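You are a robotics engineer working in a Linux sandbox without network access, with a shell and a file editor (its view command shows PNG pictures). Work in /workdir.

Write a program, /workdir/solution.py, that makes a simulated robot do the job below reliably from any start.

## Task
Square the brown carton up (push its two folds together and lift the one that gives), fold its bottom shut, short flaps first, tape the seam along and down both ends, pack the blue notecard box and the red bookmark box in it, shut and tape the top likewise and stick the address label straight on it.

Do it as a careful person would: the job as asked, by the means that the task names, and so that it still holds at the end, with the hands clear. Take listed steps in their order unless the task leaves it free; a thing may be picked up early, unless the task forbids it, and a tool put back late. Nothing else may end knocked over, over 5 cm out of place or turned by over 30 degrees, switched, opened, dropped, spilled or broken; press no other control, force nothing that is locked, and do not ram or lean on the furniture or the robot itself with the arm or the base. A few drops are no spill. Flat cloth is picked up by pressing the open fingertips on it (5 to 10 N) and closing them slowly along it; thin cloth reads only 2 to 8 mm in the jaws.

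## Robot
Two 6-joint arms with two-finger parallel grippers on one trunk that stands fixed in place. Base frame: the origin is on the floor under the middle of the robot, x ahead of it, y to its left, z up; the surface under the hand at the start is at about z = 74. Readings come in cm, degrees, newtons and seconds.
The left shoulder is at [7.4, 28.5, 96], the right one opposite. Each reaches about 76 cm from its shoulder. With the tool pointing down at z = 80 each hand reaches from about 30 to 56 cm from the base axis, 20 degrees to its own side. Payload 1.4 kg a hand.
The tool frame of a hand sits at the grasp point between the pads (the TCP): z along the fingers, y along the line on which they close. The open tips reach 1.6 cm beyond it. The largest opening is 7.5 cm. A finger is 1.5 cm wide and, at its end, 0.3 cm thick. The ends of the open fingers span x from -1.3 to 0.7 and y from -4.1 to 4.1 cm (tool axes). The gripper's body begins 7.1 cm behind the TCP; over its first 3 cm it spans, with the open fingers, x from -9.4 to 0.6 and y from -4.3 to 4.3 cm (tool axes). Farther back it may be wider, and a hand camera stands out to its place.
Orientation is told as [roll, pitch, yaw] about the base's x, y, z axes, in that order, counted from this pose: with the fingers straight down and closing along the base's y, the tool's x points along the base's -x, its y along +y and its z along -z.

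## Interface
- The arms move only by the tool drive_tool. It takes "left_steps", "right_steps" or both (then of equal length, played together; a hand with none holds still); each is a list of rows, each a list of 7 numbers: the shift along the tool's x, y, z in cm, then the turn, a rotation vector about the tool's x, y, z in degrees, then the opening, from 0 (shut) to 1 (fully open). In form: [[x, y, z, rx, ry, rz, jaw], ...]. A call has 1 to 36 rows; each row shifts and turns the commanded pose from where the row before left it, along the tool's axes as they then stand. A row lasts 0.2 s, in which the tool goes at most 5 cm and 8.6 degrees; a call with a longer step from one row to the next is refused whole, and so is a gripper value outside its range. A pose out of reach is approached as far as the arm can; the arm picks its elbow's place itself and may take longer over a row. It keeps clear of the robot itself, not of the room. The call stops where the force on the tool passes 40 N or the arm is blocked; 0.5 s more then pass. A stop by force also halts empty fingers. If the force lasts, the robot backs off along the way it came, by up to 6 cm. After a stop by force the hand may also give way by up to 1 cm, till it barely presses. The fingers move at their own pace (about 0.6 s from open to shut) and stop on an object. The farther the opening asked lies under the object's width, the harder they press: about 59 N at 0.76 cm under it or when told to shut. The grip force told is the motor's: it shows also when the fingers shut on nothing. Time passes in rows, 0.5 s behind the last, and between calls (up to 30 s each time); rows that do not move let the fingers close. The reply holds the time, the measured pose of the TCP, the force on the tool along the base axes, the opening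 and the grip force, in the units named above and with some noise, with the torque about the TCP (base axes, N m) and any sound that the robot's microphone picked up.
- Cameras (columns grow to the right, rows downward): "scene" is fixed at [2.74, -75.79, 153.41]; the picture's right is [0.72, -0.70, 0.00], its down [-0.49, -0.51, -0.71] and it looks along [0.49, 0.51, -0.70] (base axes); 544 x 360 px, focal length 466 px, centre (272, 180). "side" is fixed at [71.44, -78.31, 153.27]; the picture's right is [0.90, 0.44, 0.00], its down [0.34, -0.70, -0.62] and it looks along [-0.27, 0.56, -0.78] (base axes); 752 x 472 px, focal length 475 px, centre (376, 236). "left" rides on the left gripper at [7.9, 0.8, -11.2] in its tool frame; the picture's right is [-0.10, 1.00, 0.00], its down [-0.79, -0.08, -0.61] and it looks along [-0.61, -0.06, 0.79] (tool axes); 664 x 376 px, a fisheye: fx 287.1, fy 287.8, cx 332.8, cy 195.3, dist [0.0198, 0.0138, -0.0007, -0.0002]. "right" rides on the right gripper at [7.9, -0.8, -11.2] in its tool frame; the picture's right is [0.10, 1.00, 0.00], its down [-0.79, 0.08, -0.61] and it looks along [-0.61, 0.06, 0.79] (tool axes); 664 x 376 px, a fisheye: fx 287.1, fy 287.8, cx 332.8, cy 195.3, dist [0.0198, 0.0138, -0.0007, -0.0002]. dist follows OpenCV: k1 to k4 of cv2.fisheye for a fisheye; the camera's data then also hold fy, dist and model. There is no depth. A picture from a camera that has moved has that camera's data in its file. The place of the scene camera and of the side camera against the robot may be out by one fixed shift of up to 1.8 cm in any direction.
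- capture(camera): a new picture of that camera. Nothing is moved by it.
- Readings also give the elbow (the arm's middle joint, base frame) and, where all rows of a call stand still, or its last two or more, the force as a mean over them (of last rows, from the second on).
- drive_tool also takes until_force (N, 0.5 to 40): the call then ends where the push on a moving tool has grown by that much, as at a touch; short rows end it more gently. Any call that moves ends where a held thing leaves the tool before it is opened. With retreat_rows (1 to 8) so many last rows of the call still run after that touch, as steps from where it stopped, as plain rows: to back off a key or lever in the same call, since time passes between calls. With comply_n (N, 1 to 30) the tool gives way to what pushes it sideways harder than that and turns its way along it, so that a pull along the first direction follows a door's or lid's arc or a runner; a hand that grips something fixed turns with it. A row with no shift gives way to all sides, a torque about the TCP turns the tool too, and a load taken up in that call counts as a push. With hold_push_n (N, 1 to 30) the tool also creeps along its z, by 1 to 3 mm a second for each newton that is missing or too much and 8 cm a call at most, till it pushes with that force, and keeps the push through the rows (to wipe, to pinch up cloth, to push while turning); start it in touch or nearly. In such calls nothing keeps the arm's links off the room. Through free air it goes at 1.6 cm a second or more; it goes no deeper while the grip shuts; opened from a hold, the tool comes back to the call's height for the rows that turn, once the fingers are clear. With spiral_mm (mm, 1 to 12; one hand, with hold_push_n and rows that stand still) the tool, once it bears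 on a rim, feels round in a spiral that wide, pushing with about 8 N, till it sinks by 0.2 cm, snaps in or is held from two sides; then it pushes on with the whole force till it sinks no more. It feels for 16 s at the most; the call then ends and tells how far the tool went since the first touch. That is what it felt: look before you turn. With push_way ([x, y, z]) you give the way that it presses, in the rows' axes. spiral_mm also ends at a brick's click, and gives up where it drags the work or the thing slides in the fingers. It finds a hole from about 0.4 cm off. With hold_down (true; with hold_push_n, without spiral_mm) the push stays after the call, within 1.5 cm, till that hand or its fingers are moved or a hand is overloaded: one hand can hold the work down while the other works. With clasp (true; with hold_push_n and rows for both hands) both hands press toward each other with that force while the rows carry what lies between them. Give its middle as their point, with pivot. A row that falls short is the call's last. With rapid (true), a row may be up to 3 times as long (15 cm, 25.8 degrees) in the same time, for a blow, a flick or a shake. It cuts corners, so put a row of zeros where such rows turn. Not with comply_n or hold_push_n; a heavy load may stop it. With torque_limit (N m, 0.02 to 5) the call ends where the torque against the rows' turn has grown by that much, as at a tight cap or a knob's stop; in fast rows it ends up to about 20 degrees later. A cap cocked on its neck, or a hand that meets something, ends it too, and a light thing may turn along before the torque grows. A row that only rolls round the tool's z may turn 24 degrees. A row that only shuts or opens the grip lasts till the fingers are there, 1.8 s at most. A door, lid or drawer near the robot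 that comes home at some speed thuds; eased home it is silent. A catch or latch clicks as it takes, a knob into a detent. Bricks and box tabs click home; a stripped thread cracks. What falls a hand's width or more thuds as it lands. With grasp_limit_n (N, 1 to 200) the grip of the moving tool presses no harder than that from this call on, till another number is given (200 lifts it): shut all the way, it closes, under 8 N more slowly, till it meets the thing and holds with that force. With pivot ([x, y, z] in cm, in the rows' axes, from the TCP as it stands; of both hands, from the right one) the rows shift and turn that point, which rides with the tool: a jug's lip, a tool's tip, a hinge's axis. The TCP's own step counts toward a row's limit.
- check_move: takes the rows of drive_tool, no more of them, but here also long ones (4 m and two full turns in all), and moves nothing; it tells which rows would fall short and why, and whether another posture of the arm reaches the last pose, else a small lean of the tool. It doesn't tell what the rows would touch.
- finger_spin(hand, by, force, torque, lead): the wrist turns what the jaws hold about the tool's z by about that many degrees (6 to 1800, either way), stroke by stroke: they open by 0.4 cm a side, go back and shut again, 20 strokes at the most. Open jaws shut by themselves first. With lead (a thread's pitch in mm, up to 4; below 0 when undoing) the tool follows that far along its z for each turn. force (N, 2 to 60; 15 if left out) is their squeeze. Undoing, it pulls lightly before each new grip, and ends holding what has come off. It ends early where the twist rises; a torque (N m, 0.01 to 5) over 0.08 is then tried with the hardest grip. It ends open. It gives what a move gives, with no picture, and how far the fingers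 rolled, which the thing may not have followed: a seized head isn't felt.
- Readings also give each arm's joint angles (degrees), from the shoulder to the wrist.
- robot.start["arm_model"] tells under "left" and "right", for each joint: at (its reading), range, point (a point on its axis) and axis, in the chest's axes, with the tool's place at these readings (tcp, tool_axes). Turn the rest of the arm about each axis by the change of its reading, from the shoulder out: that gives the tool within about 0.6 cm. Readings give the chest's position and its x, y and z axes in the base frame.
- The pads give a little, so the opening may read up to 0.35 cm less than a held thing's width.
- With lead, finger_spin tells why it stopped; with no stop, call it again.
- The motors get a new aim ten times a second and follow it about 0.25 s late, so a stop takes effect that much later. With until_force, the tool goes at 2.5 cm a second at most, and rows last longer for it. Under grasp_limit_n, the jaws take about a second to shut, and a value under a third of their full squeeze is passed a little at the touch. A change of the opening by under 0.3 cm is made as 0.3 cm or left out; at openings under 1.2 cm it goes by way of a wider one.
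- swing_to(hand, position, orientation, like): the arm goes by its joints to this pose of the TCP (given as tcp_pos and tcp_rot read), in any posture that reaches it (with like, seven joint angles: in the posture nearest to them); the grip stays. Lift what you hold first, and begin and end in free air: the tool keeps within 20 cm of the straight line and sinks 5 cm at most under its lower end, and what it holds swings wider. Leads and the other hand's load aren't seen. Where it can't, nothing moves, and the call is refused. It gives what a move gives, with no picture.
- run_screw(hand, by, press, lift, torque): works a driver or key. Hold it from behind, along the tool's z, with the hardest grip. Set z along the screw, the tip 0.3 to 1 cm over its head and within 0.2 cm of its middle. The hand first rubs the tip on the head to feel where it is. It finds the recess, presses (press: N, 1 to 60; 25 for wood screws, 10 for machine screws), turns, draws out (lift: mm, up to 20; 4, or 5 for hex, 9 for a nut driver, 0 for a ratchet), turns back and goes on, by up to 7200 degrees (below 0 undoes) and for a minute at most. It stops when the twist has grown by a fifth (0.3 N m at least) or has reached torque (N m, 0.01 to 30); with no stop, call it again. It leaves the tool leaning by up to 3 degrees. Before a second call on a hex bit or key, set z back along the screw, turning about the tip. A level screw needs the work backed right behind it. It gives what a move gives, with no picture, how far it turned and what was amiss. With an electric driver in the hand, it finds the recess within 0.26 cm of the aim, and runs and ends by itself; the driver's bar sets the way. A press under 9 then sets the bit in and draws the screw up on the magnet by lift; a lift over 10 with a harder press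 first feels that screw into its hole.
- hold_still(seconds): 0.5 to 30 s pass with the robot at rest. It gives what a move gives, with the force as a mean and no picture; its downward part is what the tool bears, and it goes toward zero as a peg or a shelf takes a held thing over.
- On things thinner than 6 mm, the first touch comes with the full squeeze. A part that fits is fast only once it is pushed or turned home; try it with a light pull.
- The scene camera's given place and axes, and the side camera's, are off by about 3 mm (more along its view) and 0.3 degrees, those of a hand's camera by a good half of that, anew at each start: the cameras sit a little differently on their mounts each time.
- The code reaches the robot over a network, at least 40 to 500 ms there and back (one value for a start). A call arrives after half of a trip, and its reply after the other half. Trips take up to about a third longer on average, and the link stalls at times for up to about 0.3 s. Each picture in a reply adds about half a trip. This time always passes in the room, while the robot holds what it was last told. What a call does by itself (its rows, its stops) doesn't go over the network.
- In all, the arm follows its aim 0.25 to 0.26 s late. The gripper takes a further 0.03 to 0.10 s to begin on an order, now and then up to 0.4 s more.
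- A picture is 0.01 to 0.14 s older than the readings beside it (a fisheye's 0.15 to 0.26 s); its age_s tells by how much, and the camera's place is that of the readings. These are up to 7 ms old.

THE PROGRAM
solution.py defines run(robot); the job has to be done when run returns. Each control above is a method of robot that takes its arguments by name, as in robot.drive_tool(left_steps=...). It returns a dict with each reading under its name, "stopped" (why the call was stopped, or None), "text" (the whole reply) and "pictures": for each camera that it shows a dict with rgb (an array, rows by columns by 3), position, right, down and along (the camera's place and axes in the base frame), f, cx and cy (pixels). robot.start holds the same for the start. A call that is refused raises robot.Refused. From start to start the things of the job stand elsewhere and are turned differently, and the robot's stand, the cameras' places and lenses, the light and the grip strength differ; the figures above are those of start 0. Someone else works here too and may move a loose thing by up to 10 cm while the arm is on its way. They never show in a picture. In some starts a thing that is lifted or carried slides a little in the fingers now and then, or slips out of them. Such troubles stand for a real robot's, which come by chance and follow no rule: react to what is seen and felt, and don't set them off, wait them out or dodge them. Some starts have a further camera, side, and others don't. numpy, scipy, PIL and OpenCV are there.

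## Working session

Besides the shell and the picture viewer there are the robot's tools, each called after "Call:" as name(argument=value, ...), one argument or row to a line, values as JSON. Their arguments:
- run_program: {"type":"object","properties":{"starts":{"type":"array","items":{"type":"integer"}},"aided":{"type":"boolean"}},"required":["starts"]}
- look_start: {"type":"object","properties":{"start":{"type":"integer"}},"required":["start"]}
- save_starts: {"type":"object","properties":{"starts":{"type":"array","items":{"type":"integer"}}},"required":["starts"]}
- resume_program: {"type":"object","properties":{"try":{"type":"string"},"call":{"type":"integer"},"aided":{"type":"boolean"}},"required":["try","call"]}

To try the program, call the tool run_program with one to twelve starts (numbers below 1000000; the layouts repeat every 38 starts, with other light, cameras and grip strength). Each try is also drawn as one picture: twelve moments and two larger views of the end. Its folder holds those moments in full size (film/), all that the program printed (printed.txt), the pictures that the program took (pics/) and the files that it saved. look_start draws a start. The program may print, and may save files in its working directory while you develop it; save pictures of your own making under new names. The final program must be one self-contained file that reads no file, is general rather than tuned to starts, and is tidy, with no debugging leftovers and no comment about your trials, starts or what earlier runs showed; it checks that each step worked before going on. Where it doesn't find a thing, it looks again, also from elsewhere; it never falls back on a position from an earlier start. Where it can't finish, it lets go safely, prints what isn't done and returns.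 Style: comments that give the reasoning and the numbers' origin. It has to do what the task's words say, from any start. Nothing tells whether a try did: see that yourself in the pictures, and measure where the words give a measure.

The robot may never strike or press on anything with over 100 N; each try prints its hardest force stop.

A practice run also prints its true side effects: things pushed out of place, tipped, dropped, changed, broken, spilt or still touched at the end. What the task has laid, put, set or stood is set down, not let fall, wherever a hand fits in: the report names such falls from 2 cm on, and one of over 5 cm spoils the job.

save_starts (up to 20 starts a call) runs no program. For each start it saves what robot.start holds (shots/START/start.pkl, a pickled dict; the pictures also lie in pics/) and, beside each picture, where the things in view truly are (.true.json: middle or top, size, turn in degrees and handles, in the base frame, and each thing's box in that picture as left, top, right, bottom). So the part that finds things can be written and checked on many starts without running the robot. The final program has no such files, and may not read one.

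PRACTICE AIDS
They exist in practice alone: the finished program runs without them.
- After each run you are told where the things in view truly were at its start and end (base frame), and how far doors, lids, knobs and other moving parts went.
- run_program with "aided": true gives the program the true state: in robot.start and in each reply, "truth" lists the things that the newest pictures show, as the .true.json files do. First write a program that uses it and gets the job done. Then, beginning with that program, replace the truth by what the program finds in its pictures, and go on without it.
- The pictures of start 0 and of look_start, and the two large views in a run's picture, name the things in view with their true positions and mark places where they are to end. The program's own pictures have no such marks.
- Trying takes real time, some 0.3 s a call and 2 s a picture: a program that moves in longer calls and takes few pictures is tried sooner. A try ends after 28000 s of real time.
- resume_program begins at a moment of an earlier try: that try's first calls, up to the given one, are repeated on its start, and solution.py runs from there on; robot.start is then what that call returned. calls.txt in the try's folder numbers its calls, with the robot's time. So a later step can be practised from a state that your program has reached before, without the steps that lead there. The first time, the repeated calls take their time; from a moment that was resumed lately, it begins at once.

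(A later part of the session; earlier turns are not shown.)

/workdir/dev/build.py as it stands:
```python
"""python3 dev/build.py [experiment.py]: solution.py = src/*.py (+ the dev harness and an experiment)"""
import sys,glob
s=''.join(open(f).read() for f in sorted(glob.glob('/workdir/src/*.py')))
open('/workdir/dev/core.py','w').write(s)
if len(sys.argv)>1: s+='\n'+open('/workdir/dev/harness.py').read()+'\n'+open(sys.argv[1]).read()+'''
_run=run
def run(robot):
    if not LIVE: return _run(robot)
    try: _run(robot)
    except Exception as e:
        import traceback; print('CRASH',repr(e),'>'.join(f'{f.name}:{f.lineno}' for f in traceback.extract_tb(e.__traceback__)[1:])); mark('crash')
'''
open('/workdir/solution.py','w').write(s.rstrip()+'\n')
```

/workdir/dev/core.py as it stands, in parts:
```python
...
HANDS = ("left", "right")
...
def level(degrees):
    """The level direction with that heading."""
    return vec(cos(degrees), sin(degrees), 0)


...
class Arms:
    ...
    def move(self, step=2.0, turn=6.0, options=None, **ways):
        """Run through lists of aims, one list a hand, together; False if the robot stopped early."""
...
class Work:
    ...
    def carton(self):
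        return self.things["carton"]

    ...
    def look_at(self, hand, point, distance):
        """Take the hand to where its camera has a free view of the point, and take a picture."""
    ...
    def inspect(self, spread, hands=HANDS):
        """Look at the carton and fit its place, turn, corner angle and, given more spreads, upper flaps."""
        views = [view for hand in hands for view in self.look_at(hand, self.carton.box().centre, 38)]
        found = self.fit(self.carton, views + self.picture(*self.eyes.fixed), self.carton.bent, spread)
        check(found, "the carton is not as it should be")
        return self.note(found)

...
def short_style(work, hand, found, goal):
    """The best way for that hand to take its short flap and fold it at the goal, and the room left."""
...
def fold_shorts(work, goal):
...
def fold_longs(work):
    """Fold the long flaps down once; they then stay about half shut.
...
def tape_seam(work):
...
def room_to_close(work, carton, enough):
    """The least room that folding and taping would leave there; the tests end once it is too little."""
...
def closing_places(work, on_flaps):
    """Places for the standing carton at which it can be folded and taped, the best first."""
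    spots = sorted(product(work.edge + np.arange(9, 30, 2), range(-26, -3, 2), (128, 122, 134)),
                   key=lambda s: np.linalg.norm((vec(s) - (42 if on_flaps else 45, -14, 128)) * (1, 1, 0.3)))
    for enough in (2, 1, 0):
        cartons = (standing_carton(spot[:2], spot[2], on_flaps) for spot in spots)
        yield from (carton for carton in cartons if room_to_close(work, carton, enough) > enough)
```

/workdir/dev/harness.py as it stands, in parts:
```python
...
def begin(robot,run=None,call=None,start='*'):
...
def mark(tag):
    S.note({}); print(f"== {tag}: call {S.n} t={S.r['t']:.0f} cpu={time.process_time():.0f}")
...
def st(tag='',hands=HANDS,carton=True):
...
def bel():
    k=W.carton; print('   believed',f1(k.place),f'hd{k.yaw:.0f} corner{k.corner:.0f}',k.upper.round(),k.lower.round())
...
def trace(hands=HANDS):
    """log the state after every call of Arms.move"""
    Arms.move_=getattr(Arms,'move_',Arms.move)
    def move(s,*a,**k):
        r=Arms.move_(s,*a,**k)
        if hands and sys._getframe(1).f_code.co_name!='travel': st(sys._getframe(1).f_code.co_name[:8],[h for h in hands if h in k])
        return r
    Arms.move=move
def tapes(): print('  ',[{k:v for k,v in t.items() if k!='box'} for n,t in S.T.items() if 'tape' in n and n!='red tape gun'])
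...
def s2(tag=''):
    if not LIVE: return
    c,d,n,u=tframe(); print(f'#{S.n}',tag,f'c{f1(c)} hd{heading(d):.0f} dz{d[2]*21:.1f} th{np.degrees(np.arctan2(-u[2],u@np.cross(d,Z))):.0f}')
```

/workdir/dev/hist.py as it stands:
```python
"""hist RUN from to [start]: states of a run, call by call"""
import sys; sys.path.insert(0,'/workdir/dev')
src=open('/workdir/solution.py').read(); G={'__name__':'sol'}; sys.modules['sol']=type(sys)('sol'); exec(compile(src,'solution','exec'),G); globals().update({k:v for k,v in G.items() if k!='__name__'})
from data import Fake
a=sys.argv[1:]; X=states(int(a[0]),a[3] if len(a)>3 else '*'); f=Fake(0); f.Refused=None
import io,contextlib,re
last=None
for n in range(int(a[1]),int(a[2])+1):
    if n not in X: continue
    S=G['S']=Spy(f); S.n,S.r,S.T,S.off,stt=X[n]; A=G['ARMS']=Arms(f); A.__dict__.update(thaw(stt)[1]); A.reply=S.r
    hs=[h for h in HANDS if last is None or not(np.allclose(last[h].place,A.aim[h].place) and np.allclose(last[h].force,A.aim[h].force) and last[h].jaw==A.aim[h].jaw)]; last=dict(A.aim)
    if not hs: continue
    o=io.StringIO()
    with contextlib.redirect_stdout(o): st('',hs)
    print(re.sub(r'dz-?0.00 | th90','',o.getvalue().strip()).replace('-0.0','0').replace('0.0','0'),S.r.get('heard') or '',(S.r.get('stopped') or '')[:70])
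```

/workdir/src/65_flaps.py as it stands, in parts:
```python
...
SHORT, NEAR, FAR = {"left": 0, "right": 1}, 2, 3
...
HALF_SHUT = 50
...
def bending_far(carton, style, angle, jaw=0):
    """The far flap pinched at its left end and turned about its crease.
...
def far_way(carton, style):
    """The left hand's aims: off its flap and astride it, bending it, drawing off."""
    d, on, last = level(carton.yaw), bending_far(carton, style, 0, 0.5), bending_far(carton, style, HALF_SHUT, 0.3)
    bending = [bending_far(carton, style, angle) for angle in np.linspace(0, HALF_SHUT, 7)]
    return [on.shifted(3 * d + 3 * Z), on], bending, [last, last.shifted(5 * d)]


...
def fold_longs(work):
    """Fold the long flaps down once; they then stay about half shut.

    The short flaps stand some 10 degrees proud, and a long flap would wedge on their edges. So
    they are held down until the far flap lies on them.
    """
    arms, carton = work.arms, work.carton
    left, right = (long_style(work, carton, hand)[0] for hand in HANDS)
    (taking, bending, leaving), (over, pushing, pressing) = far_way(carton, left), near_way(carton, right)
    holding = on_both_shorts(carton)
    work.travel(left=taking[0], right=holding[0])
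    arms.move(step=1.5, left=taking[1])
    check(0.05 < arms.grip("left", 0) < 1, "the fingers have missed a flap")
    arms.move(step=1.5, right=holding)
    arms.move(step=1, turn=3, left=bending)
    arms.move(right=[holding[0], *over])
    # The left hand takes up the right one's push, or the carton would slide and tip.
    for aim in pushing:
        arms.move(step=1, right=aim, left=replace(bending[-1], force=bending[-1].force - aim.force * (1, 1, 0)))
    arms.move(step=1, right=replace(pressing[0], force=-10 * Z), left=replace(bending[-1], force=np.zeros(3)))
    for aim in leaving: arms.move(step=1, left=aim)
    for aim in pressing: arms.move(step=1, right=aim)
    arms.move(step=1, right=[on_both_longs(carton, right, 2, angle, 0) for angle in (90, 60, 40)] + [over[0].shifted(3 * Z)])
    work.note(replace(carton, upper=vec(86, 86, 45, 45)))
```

Call:
resume_program(
  try="079_start8",
  call=317,
  aided=true,
)

```text
start 8: the program ran to its end; ended at 735 s after 38 calls; force stops 0; side effects: none; picture: runs/080_start8/film.png
truly, at the start (base frame, cm): brown carton middle [41.9, -12.1, 74.2], turned -96.0 degrees; blue notecard box middle [35.6, 11.3, 75.6], turned -56.0 degrees; brown carton inside top [37.7, -11.6, 81.6], turned -96.0 degrees; red bookmark box middle [38.7, 27.1, 75.3], turned -160.0 degrees; address label middle [57.9, 4.0, 81.5], turned -74.0 degrees; brown carton front bottom flap middle [33.5, -11.1, 74.2], turned to 0.0 degrees (shut 90.0, open 0.0); brown carton left bottom flap middle [34.2, -7.9, 74.8], turned to 0.0 degrees (shut 90.0, open 0.0); brown carton back bottom flap middle [31.8, -25.5, 75.1], turned to 0.0 degrees (shut 90.0, open 0.0); brown carton left wall middle [42.3, -8.8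, 74.8], turned to 2.0 degrees (shut 90.0, open 0.0); brown carton back wall middle [40.3, -26.5, 75.1], turned to 178.0 degrees (shut 90.0, open 0.0); brown carton right bottom flap middle [31.9, -28.8, 74.4], turned to -0.0 degrees (shut 90.0, open 0.0); brown carton right wall middle [39.9, -29.7, 74.4], turned to 2.0 degrees (shut 90.0, open 0.0); brown carton left top flap middle [50.4, -9.7, 74.8], turned to 0.0 degrees (shut 90.0, open 0.0); brown carton front top flap middle [50.4, -13.0, 74.2], turned to 0.0 degrees (shut 90.0, open 0.0); brown carton back top flap middle [48.8, -27.4, 75.1], turned to 0.0 degrees (shut 90.0, open 0.0); brown carton right top flap middle [48.0, -30.6, 74.4], turned to -0.0 degrees (shut 90.0, open 0.0)
truly, at the end (base frame, cm): brown carton middle [45.0, -5.2, 79.0], turned -82.0 degrees; blue notecard box middle [34.5, -7.1, 76.3], turned 8.0 degrees; brown carton inside top [37.7, -6.3, 74.8], turned -82.0 degrees; red bookmark box middle [41.0, -6.4, 76.0], turned -171.0 degrees; address label middle [57.9, 4.0, 81.5], turned -74.0 degrees; brown carton left top flap middle [36.1, 4.1, 87.1], turned to 0.6 degrees (shut 90.0, open 0.0); brown carton back top flap middle [30.4, -7.7, 87.5], turned to 0.8 degrees (shut 90.0, open 0.0); brown carton right top flap middle [39.3, -17.0, 87.1], turned to 0.0 degrees (shut 90.0, open 0.0); brown carton front top flap middle [45.6, -5.1, 87.4], turned to -9.3 degrees (shut 90.0, open 0.0); brown carton left wall middle [36.1, 4.1, 79.0], turned to 88.5 degrees (shut 90.0, open 0.0); brown carton back wall middle [30.4, -7.7, 79.0], turned to 91.5 degrees (shut 90.0, open 0.0); brown carton right wall middle [39.3, -17.0, 79.0], turned to 88.5 degrees (shut 90.0, open 0.0);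 brown carton left bottom flap middle [36.8, 0.5, 74.6], turned to 89.9 degrees (shut 90.0, open 0.0); brown carton right bottom flap middle [38.6, -13.4, 74.6], turned to 89.9 degrees (shut 90.0, open 0.0); brown carton front bottom flap middle [41.4, -5.7, 74.2], turned to 90.2 degrees (shut 90.0, open 0.0); label feeder middle [61.2, 5.0, 77.7], turned -74.0 degrees
truly, parts that move: brown carton front bottom flap turns from 90 (shut) to 0 (open) degrees: 0 at the start, 0 to 90.2 on the way, 90.2 at the end; brown carton left bottom flap turns from 90 (shut) to 0 (open) degrees: 0 at the start, 0 to 90 on the way, 89.9 at the end; brown carton back bottom flap turns from 90 (shut) to 0 (open) degrees: 0 at the start, 0 to 90.3 on the way, 90.2 at the end; brown carton left wall turns from 90 (shut) to 0 (open) degrees: 2 at the start, 2 to 88.6 on the way, 88.5 at the end; brown carton back wall turns from 90 (shut) to 0 (open) degrees: 178 at the start, 91.4 to 178 on the way, 91.5 at the end; brown carton right bottom flap turns from 90 (shut) to 0 (open) degrees: -0 at the start, -0 to 90 on the way, 89.9 at the end; brown carton right wall turns from 90 (shut) to 0 (open) degrees: 2 at the start, 2 to 88.6 on the way, 88.5 at the end; brown carton left top flap turns from 90 (shut) to 0 (open) degrees: 0 at the start, 0 to 0.6 on the way, 0.6 at the end
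```

```bash
cd /workdir; ./lg 80 | tail -30; ls runs/080_start8/views; cat pv vw
```

```text
--- 080_start8
#317  c[37.5 -5.9 79.0] hd99 dz0 th-90
   believed [37.4 -6.0 79.0] hd98 corner88 [0 0 0 0] [90 90 90 90]
1.8516161149857193
lJ4=78@4:2.6 lb2-trunk@5:10.3
#323 pick c[37.5 -5.9 79.0] hd99 th-90 sh88 T:1,0,-7,1 L e[-0.1 -0.5 0.5] F[1.1 1.0 -4.0] w7.2
#324 pick c[37.5 -5.9 79.0] hd99 th-90 sh88 T:1,0,-7,1 L e[0 -0.4 0.5] F[1.0 0.9 -4.1] w7.2
#325 grip c[37.5 -5.9 79.0] hd99 th-90 sh88 T:1,0,-7,1 L e[-0.1 -0.3 0.4] F[1.0 0.8 -3.7] w5.3
#326 pack c[37.5 -5.9 79.0] hd99 th-90 sh88 T:1,0,-7,1 L e[-0.3 -0.2 0] F[0.7 0.5 -0.1] w5.3
#329 pack c[37.4 -6.0 79.0] hd99 th-90 sh88 T:1,0,-7,1 L e[0.1 -0.3 0.5] F[0.2 0.1 -1.1] w5.3
#330 grip c[37.0 -6.3 79.0] hd98 th-90 sh88 T:1,0,-7,1 L e[0 -0.1 0.2] F[0.2 0 -0.6] w6.2
#331 pack c[36.9 -6.3 79.0] hd98 th-90 sh88 T:1,0,-7,1 L e[0.1 -0.1 -0.1] F[0 0.1 0.3] w6.2
[34.0, -7.1, 76.3] 8.0
#332  c[36.9 -6.3 79.0] hd98 dz0 th-90
lJ4=68@4:5.0 lb2-trunk@5:10.4
#338 pick c[36.9 -6.3 79.0] hd98 th-90 sh88 T:1,0,-7,1 L e[0.1 -0.3 0.3] F[0.4 0.9 -2.3] w6.5
#339 pick c[36.9 -6.3 79.0] hd98 th-90 sh88 T:1,0,-7,1 L e[0 -0.3 0.3] F[0.4 0.9 -2.2] w6.5
#340 grip c[36.9 -6.3 79.0] hd98 th-90 sh88 T:1,0,-7,1 L e[-0.2 -0.2 0.1] F[0.3 0.6 -1.0] w4.5
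#341 pack c[36.9 -6.3 79.0] hd98 th-90 sh88 T:1,0,-7,1 L e[-0.3 -0.3 -0.1] F[0.4 0.5 0.8] w4.5
#343 pack c[37.4 -6.4 79.0] hd98 th-90 sh88 T:1,0,-9,1 L e[-0.3 -0.3 0.6] F[1.0 0.2 -1.3] w4.5
#344 grip c[37.8 -6.3 79.0] hd99 th-90 sh88 T:1,0,-9,1 L e[-0.4 -0.3 0.4] F[1.0 0.3 -1.4] w5.4
#345 pack c[37.8 -6.3 79.0] hd99 th-90 sh88 T:1,0,-9,1 L e[0.1 -0.1 0] F[0.1 -0.1 0.1] w5.4
[41.0, -6.4, 76.0] -171.0
#346  c[37.8 -6.3 79.0] hd99 dz0 th-90
   believed [37.7 -6.3 79.0] hd98 corner88 [0 0 0 0] [90 90 90 90]
#355  c[37.8 -6.3 79.0] hd99 dz0 th-90
== packed: call 355 t=734
0320_left.pkl
0321_scene.pkl
0322_side.pkl
0332_left.pkl
0335_left.pkl
0336_scene.pkl
0337_side.pkl
0346_left.pkl
0349_left.pkl
0352_right.pkl
0354_scene.pkl
0355_side.pkl
#!/usr/bin/env python3
"""pv RUN cam[,cam] n [cols] [scale]: the last n raw pictures"""
import sys; sys.path.insert(0,'/workdir/dev')
from lib import *
a=sys.argv[1:]; ps=[p['rgb'] for c in a[1].split(',') for p in pics(a[0],c)[-int(a[2]):]]
k=float(a[4]) if len(a)>4 else 1
save('/workdir/v/a.png',tile([cv2.resize(p,None,fx=k,fy=k,interpolation=cv2.INTER_AREA) for p in ps],int(a[3]) if len(a)>3 else 2))
#!/usr/bin/env python3
"""vw RUN cam n x y z fov [px]: the last n pictures of that camera, centred on a point"""
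import sys; sys.path.insert(0,'/workdir/dev')
from lib import *
a=sys.argv[1:]; n=int(a[2]); px=int(a[7]) if len(a)>7 else 400
ps=[p for c in a[1].split(',') for p in pics(a[0],c)[-n:]]
save('/workdir/v/a.png',tile([look(p,A([float(v) for v in a[3:6]]),float(a[6]),px) for p in ps],min(len(ps),1300//px)))
```

```bash
cd /workdir; cat > x/e.py <<'E'
def run(robot):
    w=begin(robot,80,355,8); A=w.arms; s2(); bel()
    g=next(closing_places(w,False)); print(g.place,g.yaw,room_to_close(w,g,-9),[short_style(w,h,w.carton,g) for h in HANDS])
    fold_shorts(w,g); st('shorts'); w.inspect((1,1,4,3,8,8,3,3)); bel(); mark('shorts')
    fold_longs(w); st('longs'); w.inspect((1,1,4,2,2,2,6,6)); bel(); mark('longs')
    tape_seam(w); st('taped'); w.inspect((1,1,4,2)); bel(); mark('taped'); tapes()
    w.look_at('left',w.things['label'].place,22); print(S.T['address label'])
E
python3 dev/build.py x/e.py; python3 dev/mock.py 8 -v 2>&1 | cut -c1-190| tail -28
```

```text
   believed [37.7 -6.3 79.0] hd98 corner88 [0. 0. 0. 0.] [90. 90. 90. 90.]
[ 44.67 -14.    78.97] 128.0 1.4217198971136051 [((25, 10), np.float64(4.387504649640395)), ((25, 0), np.float64(4.387504649640412))]
#367 shorts c[37.8 -6.3 79.0] hd99 dz0.00 th-90 sh88 B:90,90,90,90 T:1,0,-9,1 L e[-0.0 0.0 -0.0] F[0.0 -0.0 -0.0] w2.6 R e[0.0 -0.0 -0.0] F[-0.0 -0.0 0.0] w2.6
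   believed [44.7 -14.0 79.0] hd128 corner90 [82. 82.  0.  0.] [90. 90. 90. 90.]
== shorts: call 369 t=748 cpu=16
#390 longs c[37.8 -6.3 79.0] hd99 dz0.00 th-90 sh88 B:90,90,90,90 T:1,0,-9,1 L e[0.0 0.0 -0.0] F[0.0 -0.0 -0.0] w2.2 R e[0.0 -0.0 -0.0] F[0.0 0.0 -0.0] w7.5
   believed [44.7 -14.0 79.0] hd128 corner90 [86. 86. 45. 45.] [90. 90. 90. 90.]
== longs: call 392 t=772 cpu=16
#434 taped c[37.8 -6.3 79.0] hd99 dz0.00 th-90 sh88 B:90,90,90,90 T:1,0,-9,1 L e[-0.0 -0.0 -0.0] F[-0.0 0.0 0.0] w0.0 R e[0.0 0.0 -0.0] F[-0.0 -0.0 0.0] w5.2
   believed [37.4 -4.7 79.0] hd128 corner90 [90. 90. 90. 90.] [90. 90. 90. 90.]
== taped: call 436 t=816 cpu=17
   []
{'name': 'address label', 'centre': [57.9, 4.0, 81.5], 'size': [6.4, 9.6, 0.0], 'yaw': -74.0, 'tilt': 0, 'foot_top_z': [81.4, 81.6]}
8 ok 82c 738r 24p 17s look=1.2/0s
```

Call:
resume_program(
  try="080_start8",
  call=355,
  aided=true,
)

```text
start 8: the program ran to its end; ended at 795 s after 25 calls; force stops 0; side effects: none; picture: runs/081_start8/film.png
truly, at the start (base frame, cm): brown carton middle [41.9, -12.1, 74.2], turned -96.0 degrees; blue notecard box middle [35.6, 11.3, 75.6], turned -56.0 degrees; brown carton inside top [37.7, -11.6, 81.6], turned -96.0 degrees; red bookmark box middle [38.7, 27.1, 75.3], turned -160.0 degrees; address label middle [57.9, 4.0, 81.5], turned -74.0 degrees; brown carton front bottom flap middle [33.5, -11.1, 74.2], turned to 0.0 degrees (shut 90.0, open 0.0); brown carton left bottom flap middle [34.2, -7.9, 74.8], turned to 0.0 degrees (shut 90.0, open 0.0); brown carton back bottom flap middle [31.8, -25.5, 75.1], turned to 0.0 degrees (shut 90.0, open 0.0); brown carton left wall middle [42.3, -8.8, 74.8], turned to 2.0 degrees (shut 90.0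, open 0.0); brown carton back wall middle [40.3, -26.5, 75.1], turned to 178.0 degrees (shut 90.0, open 0.0); brown carton right bottom flap middle [31.9, -28.8, 74.4], turned to -0.0 degrees (shut 90.0, open 0.0); brown carton right wall middle [39.9, -29.7, 74.4], turned to 2.0 degrees (shut 90.0, open 0.0); brown carton left top flap middle [50.4, -9.7, 74.8], turned to 0.0 degrees (shut 90.0, open 0.0); brown carton front top flap middle [50.4, -13.0, 74.2], turned to 0.0 degrees (shut 90.0, open 0.0); brown carton back top flap middle [48.8, -27.4, 75.1], turned to 0.0 degrees (shut 90.0, open 0.0); brown carton right top flap middle [48.0, -30.6, 74.4], turned to -0.0 degrees (shut 90.0, open 0.0)
truly, at the end (base frame, cm): brown carton middle [52.0, -11.0, 79.0], turned -58.0 degrees; red bookmark box middle [48.8, -13.8, 76.0], turned -147.0 degrees; address label middle [57.9, 4.0, 81.5], turned -74.0 degrees; brown carton back top flap middle [39.6, -19.1, 87.5], turned to 1.5 degrees (shut 90.0, open 0.0); brown carton left top flap middle [42.1, -9.1, 84.0], turned to 80.3 degrees (shut 90.0, open 0.0); brown carton left wall middle [40.1, -6.0, 79.0], turned to 88.6 degrees (shut 90.0, open 0.0); brown carton front top flap middle [52.5, -10.7, 87.4], turned to -9.4 degrees (shut 90.0, open 0.0); brown carton right top flap middle [49.5, -21.1, 84.1], turned to 79.5 degrees (shut 90.0, open 0.0); brown carton back wall middle [39.6, -19.2, 79.0], turned to 91.4 degrees (shut 90.0, open 0.0); brown carton right wall middle [51.4, -24.1, 79.0], turned to 88.6 degrees (shut 90.0, open 0.0); label feeder middle [61.2, 5.0, 77.7], turned -74.0 degrees; brown carton right bottom flap middle [49.4, -21.0, 74.6], turned to 89.8 degrees (shut 90.0, open 0.0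); carton leaflet middle [80.0, -15.9, 87.3], turned -91.0 degrees; red tape gun middle [37.9, -58.2, 76.9], turned 30.0 degrees
truly, parts that move: brown carton front bottom flap turns from 90 (shut) to 0 (open) degrees: 0 at the start, 0 to 90.2 on the way, 90.2 at the end; brown carton left bottom flap turns from 90 (shut) to 0 (open) degrees: 0 at the start, 0 to 89.9 on the way, 89.8 at the end; brown carton back bottom flap turns from 90 (shut) to 0 (open) degrees: 0 at the start, 0 to 90.2 on the way, 90.2 at the end; brown carton left wall turns from 90 (shut) to 0 (open) degrees: 2 at the start, 2 to 88.6 on the way, 88.6 at the end; brown carton back wall turns from 90 (shut) to 0 (open) degrees: 178 at the start, 91.4 to 178 on the way, 91.4 at the end; brown carton right bottom flap turns from 90 (shut) to 0 (open) degrees: -0 at the start, -0 to 89.9 on the way, 89.8 at the end; brown carton right wall turns from 90 (shut) to 0 (open) degrees: 2 at the start, 2 to 88.6 on the way, 88.6 at the end; brown carton left top flap turns from 90 (shut) to 0 (open) degrees: 0 at the start, -7.7 to 144.9 on the way, 80.3 at the end
```

```bash
cd /workdir; ./lg 81 | cut -c1-600 | tail -40
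```

```text
--- 081_start8
#355  c[37.8 -6.3 79.0] hd99 dz0 th-90
   believed [37.7 -6.3 79.0] hd98 corner88 [0 0 0 0] [90 90 90 90]
[ 44.67 -14    78.97] 128.0 1.4217198971136051 [((25, 10), (4.387504649640395)), ((25, 0), (4.387504649640412))]
#367 shorts c[44.7 -13.9 79.0] hd128 th-90 sh89 T:80,80,-9,2 L e[-0.2 -0.2 0.1] F[0.5 0 -0.5] w2.7 R e[-0.3 0.3 -0.3] F[0.1 -0.6 0.8] w2.7
   believed [44.6 -14.0 79.0] hd129 corner89 [ 76  59  -0 -11] [90 90 90 90]
== shorts: call 376 t=783
CRASH Failed('the fingers have missed a flap') run:2147>fold_longs:1723>check:972
== crash: call 380 t=795
```

```bash
cd /workdir; python3 dev/hist.py 81 376 381 | cut -c1-250; tail -5 runs/081_start8/calls.txt | cut -c1-300; ls runs/081_start8/film
```

```text
#376  c[44.7 -13.9 79.0] hd128 th-90 sh89 B:90,90,90,90 T:80,80,-9,2 L e[0.1 -0.2 0.2] F[0.1 -0.1 -0.1] w2.7 R e[0 0.1 -0.2] F[-0.2 -0.4 0.9] w2.7  
#377  c[44.7 -13.9 79.0] hd128 th-90 sh89 B:90,90,90,90 T:80,80,-9,2 L e[-0.1 -0.3 0.3] F[0.4 0 -0.3] w3.8  
#378  c[44.7 -13.9 79.0] hd128 th-90 sh89 B:90,90,90,90 T:80,80,-9,2 R e[0 0.1 0.3] F[0.5 0.1 -1.5] w7.5  
#379  c[45.9 -14.9 79.0] hd122 th-90 sh89 B:90,90,90,90 T:80,80,-9,2 L e[-0.3 0 -0.2] F[0.6 -0.5 -0.4] w3.8  
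#380  c[45.9 -14.9 79.0] hd122 th-90 sh89 B:90,90,90,90 T:80,80,-9,2 L e[-0.1 0 -0.1] F[0.4 -0.2 -0.2] w0  
376 783.3 s capture
377 790.8 s drive_tool
378 793.2 s drive_tool
379 794.4 s drive_tool
380 795.4 s drive_tool
00_667s.png
01_667s.png
02_702s.png
03_702s.png
04_702s.png
05_750s.png
06_750s.png
07_783s.png
08_783s.png
09_783s.png
10_795s.png
11_795s.png
```

View /workdir/runs/081_start8/film.png

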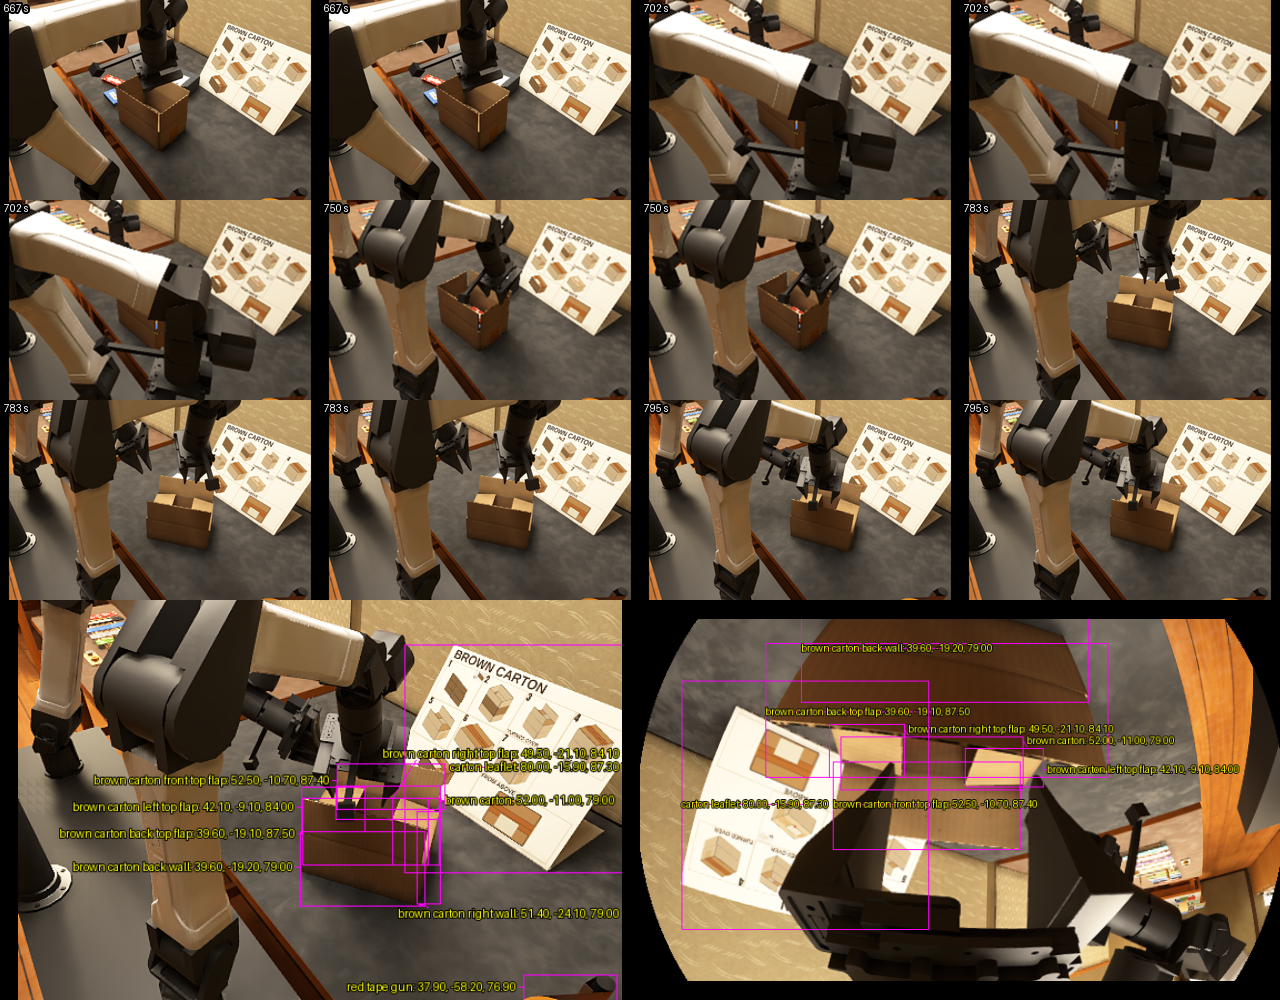

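```bash
cd /workdir; python3 - <<'E'
s=open('src/65_flaps.py').read()
s=s.replace('''    d, on, last = level(carton.yaw), bending_far(carton, style, 0, 0.5), bending_far(carton, style, HALF_SHUT, 0.3)
    bending = [bending_far(carton, style, angle) for angle in np.linspace(0, HALF_SHUT, 7)]
''','''    d, angles = level(carton.yaw), np.linspace(carton.upper[FAR], HALF_SHUT, 7)
    on, last = bending_far(carton, style, angles[0], 0.7), bending_far(carton, style, HALF_SHUT, 0.3)
    bending = [bending_far(carton, style, angle) for angle in angles]
''')
s=s.replace('''    for aim in leaving: arms.move(step=1, left=aim)
    for aim in pressing: arms.move(step=1, right=aim)
''','''    for hand, way in (("left", leaving), ("right", pressing)):
        for aim in way:
            arms.move(step=1, **{hand: aim})
''')
open('src/65_flaps.py','w').write(s)
E
cat > x/e.py <<'E'
def run(robot):
    w=begin(robot,81,376,8); A=w.arms; s2(); bel(); trace()
    fold_longs(w); st('longs'); w.inspect((1,1,4,2,2,2,6,6)); bel(); mark('longs')
    tape_seam(w); st('taped'); w.inspect((1,1,4,2)); bel(); mark('taped'); tapes()
    w.look_at('left',w.things['label'].place,22); print(S.T['address label'])
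E
python3 dev/build.py x/e.py; python3 dev/mock.py 8 2>&1 | cut -c1-190| tail -28
```

```text
8 ok 68c 627r 20p 2s
```

Call:
resume_program(
  try="081_start8",
  call=376,
  aided=true,
)

```text
start 8: the program ran to its end; ended at 967 s after 98 calls; force stops 0; side effects: none; picture: runs/082_start8/film.png
truly, at the start (base frame, cm): brown carton middle [41.9, -12.1, 74.2], turned -96.0 degrees; blue notecard box middle [35.6, 11.3, 75.6], turned -56.0 degrees; brown carton inside top [37.7, -11.6, 81.6], turned -96.0 degrees; red bookmark box middle [38.7, 27.1, 75.3], turned -160.0 degrees; address label middle [57.9, 4.0, 81.5], turned -74.0 degrees; brown carton front bottom flap middle [33.5, -11.1, 74.2], turned to 0.0 degrees (shut 90.0, open 0.0); brown carton left bottom flap middle [34.2, -7.9, 74.8], turned to 0.0 degrees (shut 90.0, open 0.0); brown carton back bottom flap middle [31.8, -25.5, 75.1], turned to 0.0 degrees (shut 90.0, open 0.0); brown carton left wall middle [42.3, -8.8, 74.8], turned to 2.0 degrees (shut 90.0, open 0.0); brown carton back wall middle [40.3, -26.5, 75.1], turned to 178.0 degrees (shut 90.0, open 0.0); brown carton right bottom flap middle [31.9, -28.8, 74.4], turned to -0.0 degrees (shut 90.0, open 0.0); brown carton right wall middle [39.9, -29.7, 74.4], turned to 2.0 degrees (shut 90.0, open 0.0); brown carton left top flap middle [50.4, -9.7, 74.8], turned to 0.0 degrees (shut 90.0, open 0.0); brown carton front top flap middle [50.4, -13.0, 74.2], turned to 0.0 degrees (shut 90.0, open 0.0); brown carton back top flap middle [48.8, -27.4, 75.1], turned to 0.0 degrees (shut 90.0, open 0.0); brown carton right top flap middle [48.0, -30.6, 74.4], turned to -0.0 degrees (shut 90.0, open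 0.0)
truly, at the end (base frame, cm): brown carton middle [50.4, -9.7, 79.0], turned -51.0 degrees; address label middle [57.9, 4.0, 81.5], turned -74.0 degrees; label feeder middle [61.2, 5.0, 77.7], turned -74.0 degrees; brown carton back top flap middle [41.9, -17.0, 83.8], turned to 90.3 degrees (shut 90.0, open 0.0); brown carton back wall middle [39.0, -19.3, 79.0], turned to 91.5 degrees (shut 90.0, open 0.0); brown carton right top flap middle [49.0, -20.0, 83.4], turned to 90.0 degrees (shut 90.0, open 0.0); brown carton front top flap middle [47.5, -12.1, 83.8], turned to 90.3 degrees (shut 90.0, open 0.0); brown carton left top flap middle [40.4, -9.0, 83.4], turned to 90.0 degrees (shut 90.0, open 0.0); brown carton left wall middle [38.0, -6.2, 79.0], turned to 88.5 degrees (shut 90.0, open 0.0); brown carton right wall middle [51.4, -22.9, 79.0], turned to 88.5 degrees (shut 90.0, open 0.0); brown carton left bottom flap middle [40.4, -9.0, 74.5], turned to 89.7 degrees (shut 90.0, open 0.0); carton leaflet middle [80.0, -15.9, 87.3], turned -91.0 degrees; red tape gun middle [37.7, -58.4, 76.9], turned 31.0 degrees
truly, parts that move: brown carton front bottom flap turns from 90 (shut) to 0 (open) degrees: 0 at the start, 0 to 90.2 on the way, 90 at the end; brown carton left bottom flap turns from 90 (shut) to 0 (open) degrees: 0 at the start, 0 to 89.9 on the way, 89.7 at the end; brown carton back bottom flap turns from 90 (shut) to 0 (open) degrees: 0 at the start, 0 to 90.1 on the way, 90.1 at the end; brown carton left wall turns from 90 (shut) to 0 (open) degrees: 2 at the start, 2 to 88.6 on the way, 88.5 at the end; brown carton back wall turns from 90 (shut) to 0 (open) degrees: 178 at the start, 91.4 to 178 on the way, 91.5 at the end; brown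 carton right bottom flap turns from 90 (shut) to 0 (open) degrees: -0 at the start, -0 to 89.9 on the way, 89.7 at the end; brown carton right wall turns from 90 (shut) to 0 (open) degrees: 2 at the start, 2 to 88.6 on the way, 88.5 at the end; brown carton left top flap turns from 90 (shut) to 0 (open) degrees: 0 at the start, -7.7 to 144.9 on the way, 90 at the end
```

```bash
cd /workdir; ./lg 82 | cut -c1-170 | tail -90
```

```text
--- 082_start8
#376  c[44.7 -13.9 79.0] hd128 dz0 th-90
   believed [44.6 -14.0 79.0] hd129 corner89 [ 76  59  -0 -11] [90 90 90 90]
#379 fold_lon c[44.7 -13.9 79.0] hd128 th-90 sh89 T:80,80,-9,2 L e[-0.2 -0.1 0.1] F[1.2 -0.9 -1.1] w5.2
#380 grip c[44.6 -14.1 79.0] hd129 th-90 sh89 T:80,80,-12,1 L e[-0.1 -0.1 0] F[0.1 0.1 0] w0.2
#381 fold_lon c[44.6 -14.1 79.0] hd129 th-90 sh88 T:98,97,-12,1 R e[-0.7 -0.4 -0.3] F[0.9 0.6 -2.5] w7.5
#382 fold_lon c[44.6 -14.1 79.0] hd129 th-90 sh88 T:97,97,50,1 L e[0 -0.2 0] F[0.1 -0.1 -8.8] w0.2
#383 fold_lon c[44.6 -14.1 79.0] hd129 th-90 sh88 T:88,86,50,1 R e[0.1 -0.1 0.2] F[0.1 0.5 -1.2] w7.5
#384 fold_lon c[44.6 -14.1 79.0] hd129 th-90 sh88 T:88,86,50,6 L e[-0.1 -0.3 0] F[-1.3 -1.3 -8.8] w0.2 R e[0.3 0.1 0.4] F[1.3 1.3 -1.0] w7.5
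#385 fold_lon c[44.6 -14.1 79.0] hd129 th-90 sh88 T:88,86,50,16 L e[-0.2 -0.3 0] F[-4.3 -3.6 -8.8] w0.2 R e[0.3 0.2 0.2] F[4.2 3.3 -1.1] w7.5
#386 fold_lon c[44.6 -14.1 79.0] hd129 th-90 sh88 T:88,86,50,25 L e[-0.2 -0.4 0] F[-5.6 -4.5 -8.8] w0.2 R e[0.3 0.1 0.2] F[5.4 4.3 -2.6] w7.5
#387 fold_lon c[44.6 -14.1 79.0] hd129 th-90 sh89 T:88,88,50,42 L e[-0.2 -0.4 0] F[-5.3 -4.1 -8.6] w0.2 R e[0.5 0.3 0.1] F[4.6 3.4 -3.7] w7.5
#388 fold_lon c[44.6 -14.1 79.0] hd129 th-90 sh89 T:88,88,50,59 L e[-0.2 -0.3 0] F[-4.3 -3.2 -8.6] w0.2 R e[0.7 0.5 -0.1] F[3.1 1.9 -4.3] w7.5
#389 fold_lon c[44.5 -14.1 79.0] hd129 th-90 sh89 T:88,88,50,54 L e[-0.1 0 0.1] F[0.8 -0.7 -0.4] w0.2 R e[0.3 -0.2 -0.4] F[-0.7 0.1 -8.4] w7.5
#390 fold_lon c[44.5 -14.1 79.0] hd129 th-90 sh89 T:88,88,50,54 L e[0 0 0.2] F[0.8 -0.7 -0.5] w2.2
#391 fold_lon c[44.5 -14.1 79.0] hd129 th-90 sh89 T:88,88,50,54 L e[0 -0.3 -0.1] F[-1.6 1.5 1.4] w2.3
#392 fold_lon c[44.5 -14.1 79.0] hd129 th-90 sh89 T:88,88,50,55 R e[0.4 -0.2 -0.4] F[-0.8 0.1 -12.2] w7.5
#393 fold_lon c[44.5 -14.1 79.0] hd129 th-90 sh89 T:89,89,64,64 R e[0.2 -0.2 -0.4] F[-0.6 0.2 -12.4] w6.1
#394 fold_lon c[44.5 -14.1 79.0] hd129 th-90 sh89 T:89,89,76,75 R e[0.1 -0.3 -0.5] F[-0.6 0.2 -12.3] w5.2
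#395 fold_lon c[44.5 -14.1 79.0] hd129 th-90 sh89 T:90,90,88,88 R e[0 -0.3 -0.7] F[-0.6 0.1 -11.5] w4.6
#396 fold_lon c[44.5 -14.1 79.0] hd129 th-90 sh89 T:90,90,90,90 R e[0 -0.3 0] F[-0.2 0.6 -14.4] w4.3
#397 fold_lon c[44.4 -14.0 79.0] hd129 th-90 sh89 T:88,88,49,48 R e[0 0.1 -0.2] F[-0.3 -0.6 1.3] w7.5
#397 longs c[44.4 -14.0 79.0] hd129 th-90 sh89 T:88,88,49,48 L e[-0.1 -0.3 -0.1] F[-1.5 1.4 1.3] w2.3 R e[0 0.1 -0.2] F[-0.3 -0.6 1.3] w7.5
   believed [44.4 -14.2 79.0] hd130 corner90 [87 87 46 47] [90 90 90 90]
== longs: call 406 t=845
#413 pick c[44.4 -14.0 79.0] hd129 th-90 sh89 T:88,88,49,48 R e[0.4 -0.1 0] F[-1.1 -0.2 0.6] w5.2
#414 pick c[44.4 -14.0 79.0] hd129 th-90 sh89 T:88,88,49,48 R e[0.3 0 -0.1] F[-1.1 -0.3 0.9] w5.2
#415 grip c[44.4 -14.0 79.0] hd129 th-90 sh89 T:88,88,49,48 R e[0.3 0 -0.2] F[-1.2 -0.4 1.1] w2.2
#416 tape_sea c[44.4 -14.0 79.0] hd129 th-90 sh89 T:88,88,49,48 R e[0.2 0.1 -0.7] F[-1.2 -0.4 6.6] w2.2
#424 lay_tape c[44.8 -14.4 79.0] hd129 th-90 sh89 T:90,90,90,90 L e[-0.7 0.4 0.4] F[4.5 -5.3 -19.5] w3.6
#425 roll_on c[44.8 -14.4 79.0] hd129 th-90 sh89 T:90,90,90,90 L e[-0.1 -0.5 0.5] F[0.6 -0.4 -14.3] w3.6 R e[0 -0.3 -0.1] F[0.5 0.5 3.7] w2.2
   #426 rip
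#426 roll_on c[44.8 -14.4 79.0] hd129 th-90 sh89 T:90,90,90,90 L e[0.2 -0.7 0.5] F[0.5 -0.4 -12.8] w3.6 R e[0 -0.2 -0.2] F[-1.6 3.8 4.0] w2.2
#427 roll_on c[44.8 -14.4 79.0] hd129 th-90 sh89 T:90,90,90,90 L e[0.1 -0.8 0.5] F[0.6 -0.3 -13.1] w3.6 R e[-0.1 -0.2 -0.1] F[-0.8 3.3 3.9] w2.2
   #428 rip
#428 roll_on c[44.8 -14.4 79.0] hd129 th-90 sh89 T:90,90,90,90 L e[0.1 -0.8 0.5] F[0.7 -0.3 -13.2] w3.6 R e[0 -0.1 -0.5] F[-1.0 2.7 4.8] w2.2
#429 roll_on c[44.8 -14.4 79.0] hd129 th-90 sh89 T:90,90,90,90 L e[0 -0.7 0.5] F[0.6 -0.3 -13.9] w3.6 R e[0 -0.1 -0.3] F[-0.4 0.8 4.7] w2.2
#430 roll_on c[44.8 -14.4 79.0] hd129 th-90 sh89 T:90,90,90,90 L e[-0.2 -0.5 0.5] F[0.8 -0.5 -14.8] w3.6 R e[0 0 0.3] F[0.3 -1.0 4.8] w2.2
#431 roll_on c[44.8 -14.4 79.0] hd129 th-90 sh89 T:90,90,90,90 L e[-0.2 -0.5 0.5] F[0.8 -0.5 -14.8] w3.6 R e[0.1 -0.1 -0.2] F[0.1 -1.1 5.0] w2.2
   #432 rip
#432 roll_on c[44.8 -14.4 79.0] hd129 th-90 sh89 T:90,90,90,90 L e[-0.2 -0.5 0.5] F[0.9 -0.5 -14.9] w3.6 R e[-0.2 -0.2 -0.7] F[0.5 -0.5 -1.9] w2.2
   #433 rip, rip
#433 roll_on c[44.8 -14.4 79.0] hd129 th-90 sh89 T:90,90,90,90 L e[-0.1 -0.5 0.5] F[0.8 -0.5 -14.4] w3.6 R e[-0.3 0.2 -0.7] F[-0.7 -0.3 -1.5] w2.2
#434 lay_tape c[44.8 -14.4 79.0] hd129 th-90 sh89 T:90,90,90,90 L e[0.1 -0.5 0.2] F[-0.8 1.6 1.1] w3.6
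#436 lay_tape c[44.8 -14.4 79.0] hd129 th-90 sh89 T:90,90,90,90 L e[-0.3 -0.4 0.1] F[0.6 0.9 -12.8] w0.0
   #437 rip, rip
#437 roll_on c[44.8 -14.4 79.0] hd129 th-90 sh89 T:90,90,90,90 L e[-0.2 -0.3 0.2] F[0.8 0.1 -13.0] w0 R e[-0.2 0.1 -0.6] F[-2.0 -0.2 -1.4] w2.2
   #438 rip, rip
#438 roll_on c[44.8 -14.4 79.0] hd129 th-90 sh89 T:90,90,90,90 L e[-0.2 -0.2 0.2] F[0.7 0 -13.0] w0 R e[-0.4 0 -0.5] F[0 0.8 -3.1] w2.2
#439 roll_on c[44.8 -14.4 79.0] hd129 th-90 sh89 T:90,90,90,90 L e[-0.2 -0.2 0.2] F[0.5 0.3 -13.1] w0 R e[-0.1 -0.4 -0.7] F[-1.3 0.5 -1.1] w2.2
#440 roll_on c[44.8 -14.4 79.0] hd129 th-90 sh89 T:90,90,90,90 L e[-0.2 -0.3 0.2] F[0.5 0.4 -13.0] w0 R e[-0.2 -0.3 -0.4] F[-0.4 0.5 4.0] w2.2
#441 roll_on c[44.8 -14.4 79.0] hd129 th-90 sh89 T:90,90,90,90 L e[-0.2 -0.2 0.2] F[0.7 0.2 -13.0] w0 R e[-0.2 0 0.2] F[-0.3 0.5 4.0] w2.2
#442 roll_on c[44.8 -14.4 79.0] hd129 th-90 sh89 T:90,90,90,90 L e[-0.3 -0.3 0.2] F[0.6 0.7 -13.0] w0 R e[-0.2 -0.2 0.2] F[1.3 0.4 2.6] w2.2
   #443 rip
#443 roll_on c[44.8 -14.4 79.0] hd129 th-90 sh89 T:90,90,90,90 L e[-0.2 -0.2 0.2] F[-1.1 2.2 -13.1] w0 R e[0.1 -0.8 0.6] F[4.0 -2.8 1.0] w2.2
#444 roll_on c[44.8 -14.4 79.0] hd129 th-90 sh89 T:90,90,90,90 L e[-0.2 -0.2 0.2] F[-1.1 2.2 -13.1] w0 R e[1.4 -3.3 1.2] F[-0.2 -0.4 -2.0] w2.2
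#445 roll_on c[44.8 -14.4 79.0] hd129 th-90 sh89 T:90,90,90,90 L e[-0.2 -0.2 0.2] F[-1.1 2.2 -13.1] w0 R e[1.6 -3.5 2.3] F[-0.2 -0.7 -5.5] w2.2
#446 roll_on c[44.8 -14.4 79.0] hd129 th-90 sh88 T:90,90,90,90 L e[-0.2 -0.2 0.2] F[-1.1 2.2 -13.1] w0 R e[1.9 -4.1 2.6] F[0.4 0.3 -4.4] w2.2
#447 roll_on c[44.8 -14.4 79.0] hd129 th-90 sh88 T:90,90,90,90 L e[-0.2 -0.2 0.2] F[-1.1 2.2 -13.1] w0 R e[2.4 -4.0 3.3] F[0.5 1.0 -4.6] w2.2
   #448 snap, rip
#448 roll_on c[44.8 -14.4 79.0] hd129 th-90 sh88 T:90,90,90,90 L e[-0.1 -0.2 0.2] F[-0.5 1.3 -13.2] w0 R e[2.4 -2.2 5.1] F[0.7 1.4 -5.1] w2.2
#449 roll_on c[44.8 -14.4 79.0] hd129 th-90 sh88 T:90,90,90,90 L e[-0.2 -0.2 0.2] F[0.5 0.3 -13.1] w0 R e[-0.1 -0.3 0.2] F[0.7 0.3 3.2] w2.2
#450 lay_tape c[44.8 -14.4 79.0] hd129 th-90 sh88 T:90,90,90,90 L e[-0.1 -0.2 0] F[0 1.0 0.2] w0.0
   #452 snap
#459 put c[44.8 -14.4 79.0] hd129 th-90 sh88 T:90,90,90,90 R e[0.4 0.1 0.1] F[-0.9 -0.4 5.0] w2.2
#460 put c[44.8 -14.4 79.0] hd129 th-90 sh88 T:90,90,90,90 R e[0.4 0 -0.1] F[-1.2 -0.4 0.6] w2.2
#461 grip c[44.8 -14.4 79.0] hd129 th-90 sh88 T:90,90,90,90 R e[0.5 0.1 0] F[-1.4 -0.6 0.7] w5.3
#462 put c[44.8 -14.4 79.0] hd129 th-90 sh88 T:90,90,90,90 R e[0.3 0.2 -0.8] F[-2.5 -0.9 2.3] w5.3
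#462 taped c[44.8 -14.4 79.0] hd129 th-90 sh88 T:90,90,90,90 L e[-0.1 -0.3 0.3] F[0 0.3 -2.7] w0 R e[0.3 0.2 -0.8] F[-2.5 -0.9 2.3] w5.3
   believed [44.8 -14.5 79.0] hd130 corner89 [90 90 90 90] [90 90 90 90]
== taped: call 471 t=964
   []
{'name': 'address label', 'centre': [57.9, 4.0, 81.5], 'size': [6.4, 9.6, 0], 'yaw': -74.0, 'tilt': 0, 'foot_top_z': [81.4, 81.6]}
```

```bash
cd /workdir; cat dev/hist.py
```

```text
"""hist RUN from to [start]: states of a run, call by call"""
import sys; sys.path.insert(0,'/workdir/dev')
src=open('/workdir/solution.py').read(); G={'__name__':'sol'}; sys.modules['sol']=type(sys)('sol'); exec(compile(src,'solution','exec'),G); globals().update({k:v for k,v in G.items() if k!='__name__'})
from data import Fake
a=sys.argv[1:]; X=states(int(a[0]),a[3] if len(a)>3 else '*'); f=Fake(0); f.Refused=None
import io,contextlib,re
last=None
for n in range(int(a[1]),int(a[2])+1):
    if n not in X: continue
    S=G['S']=Spy(f); S.n,S.r,S.T,S.off,stt=X[n]; A=G['ARMS']=Arms(f); A.__dict__.update(thaw(stt)[1]); A.reply=S.r
    hs=[h for h in HANDS if last is None or not(np.allclose(last[h].place,A.aim[h].place) and np.allclose(last[h].force,A.aim[h].force) and last[h].jaw==A.aim[h].jaw)]; last=dict(A.aim)
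    if not hs: continue
    o=io.StringIO()
    with contextlib.redirect_stdout(o): st('',hs)
    print(re.sub(r'dz-?0.00 | th90','',o.getvalue().strip()).replace('-0.0','0').replace('0.0','0'),S.r.get('heard') or '',(S.r.get('stopped') or '')[:70])
```

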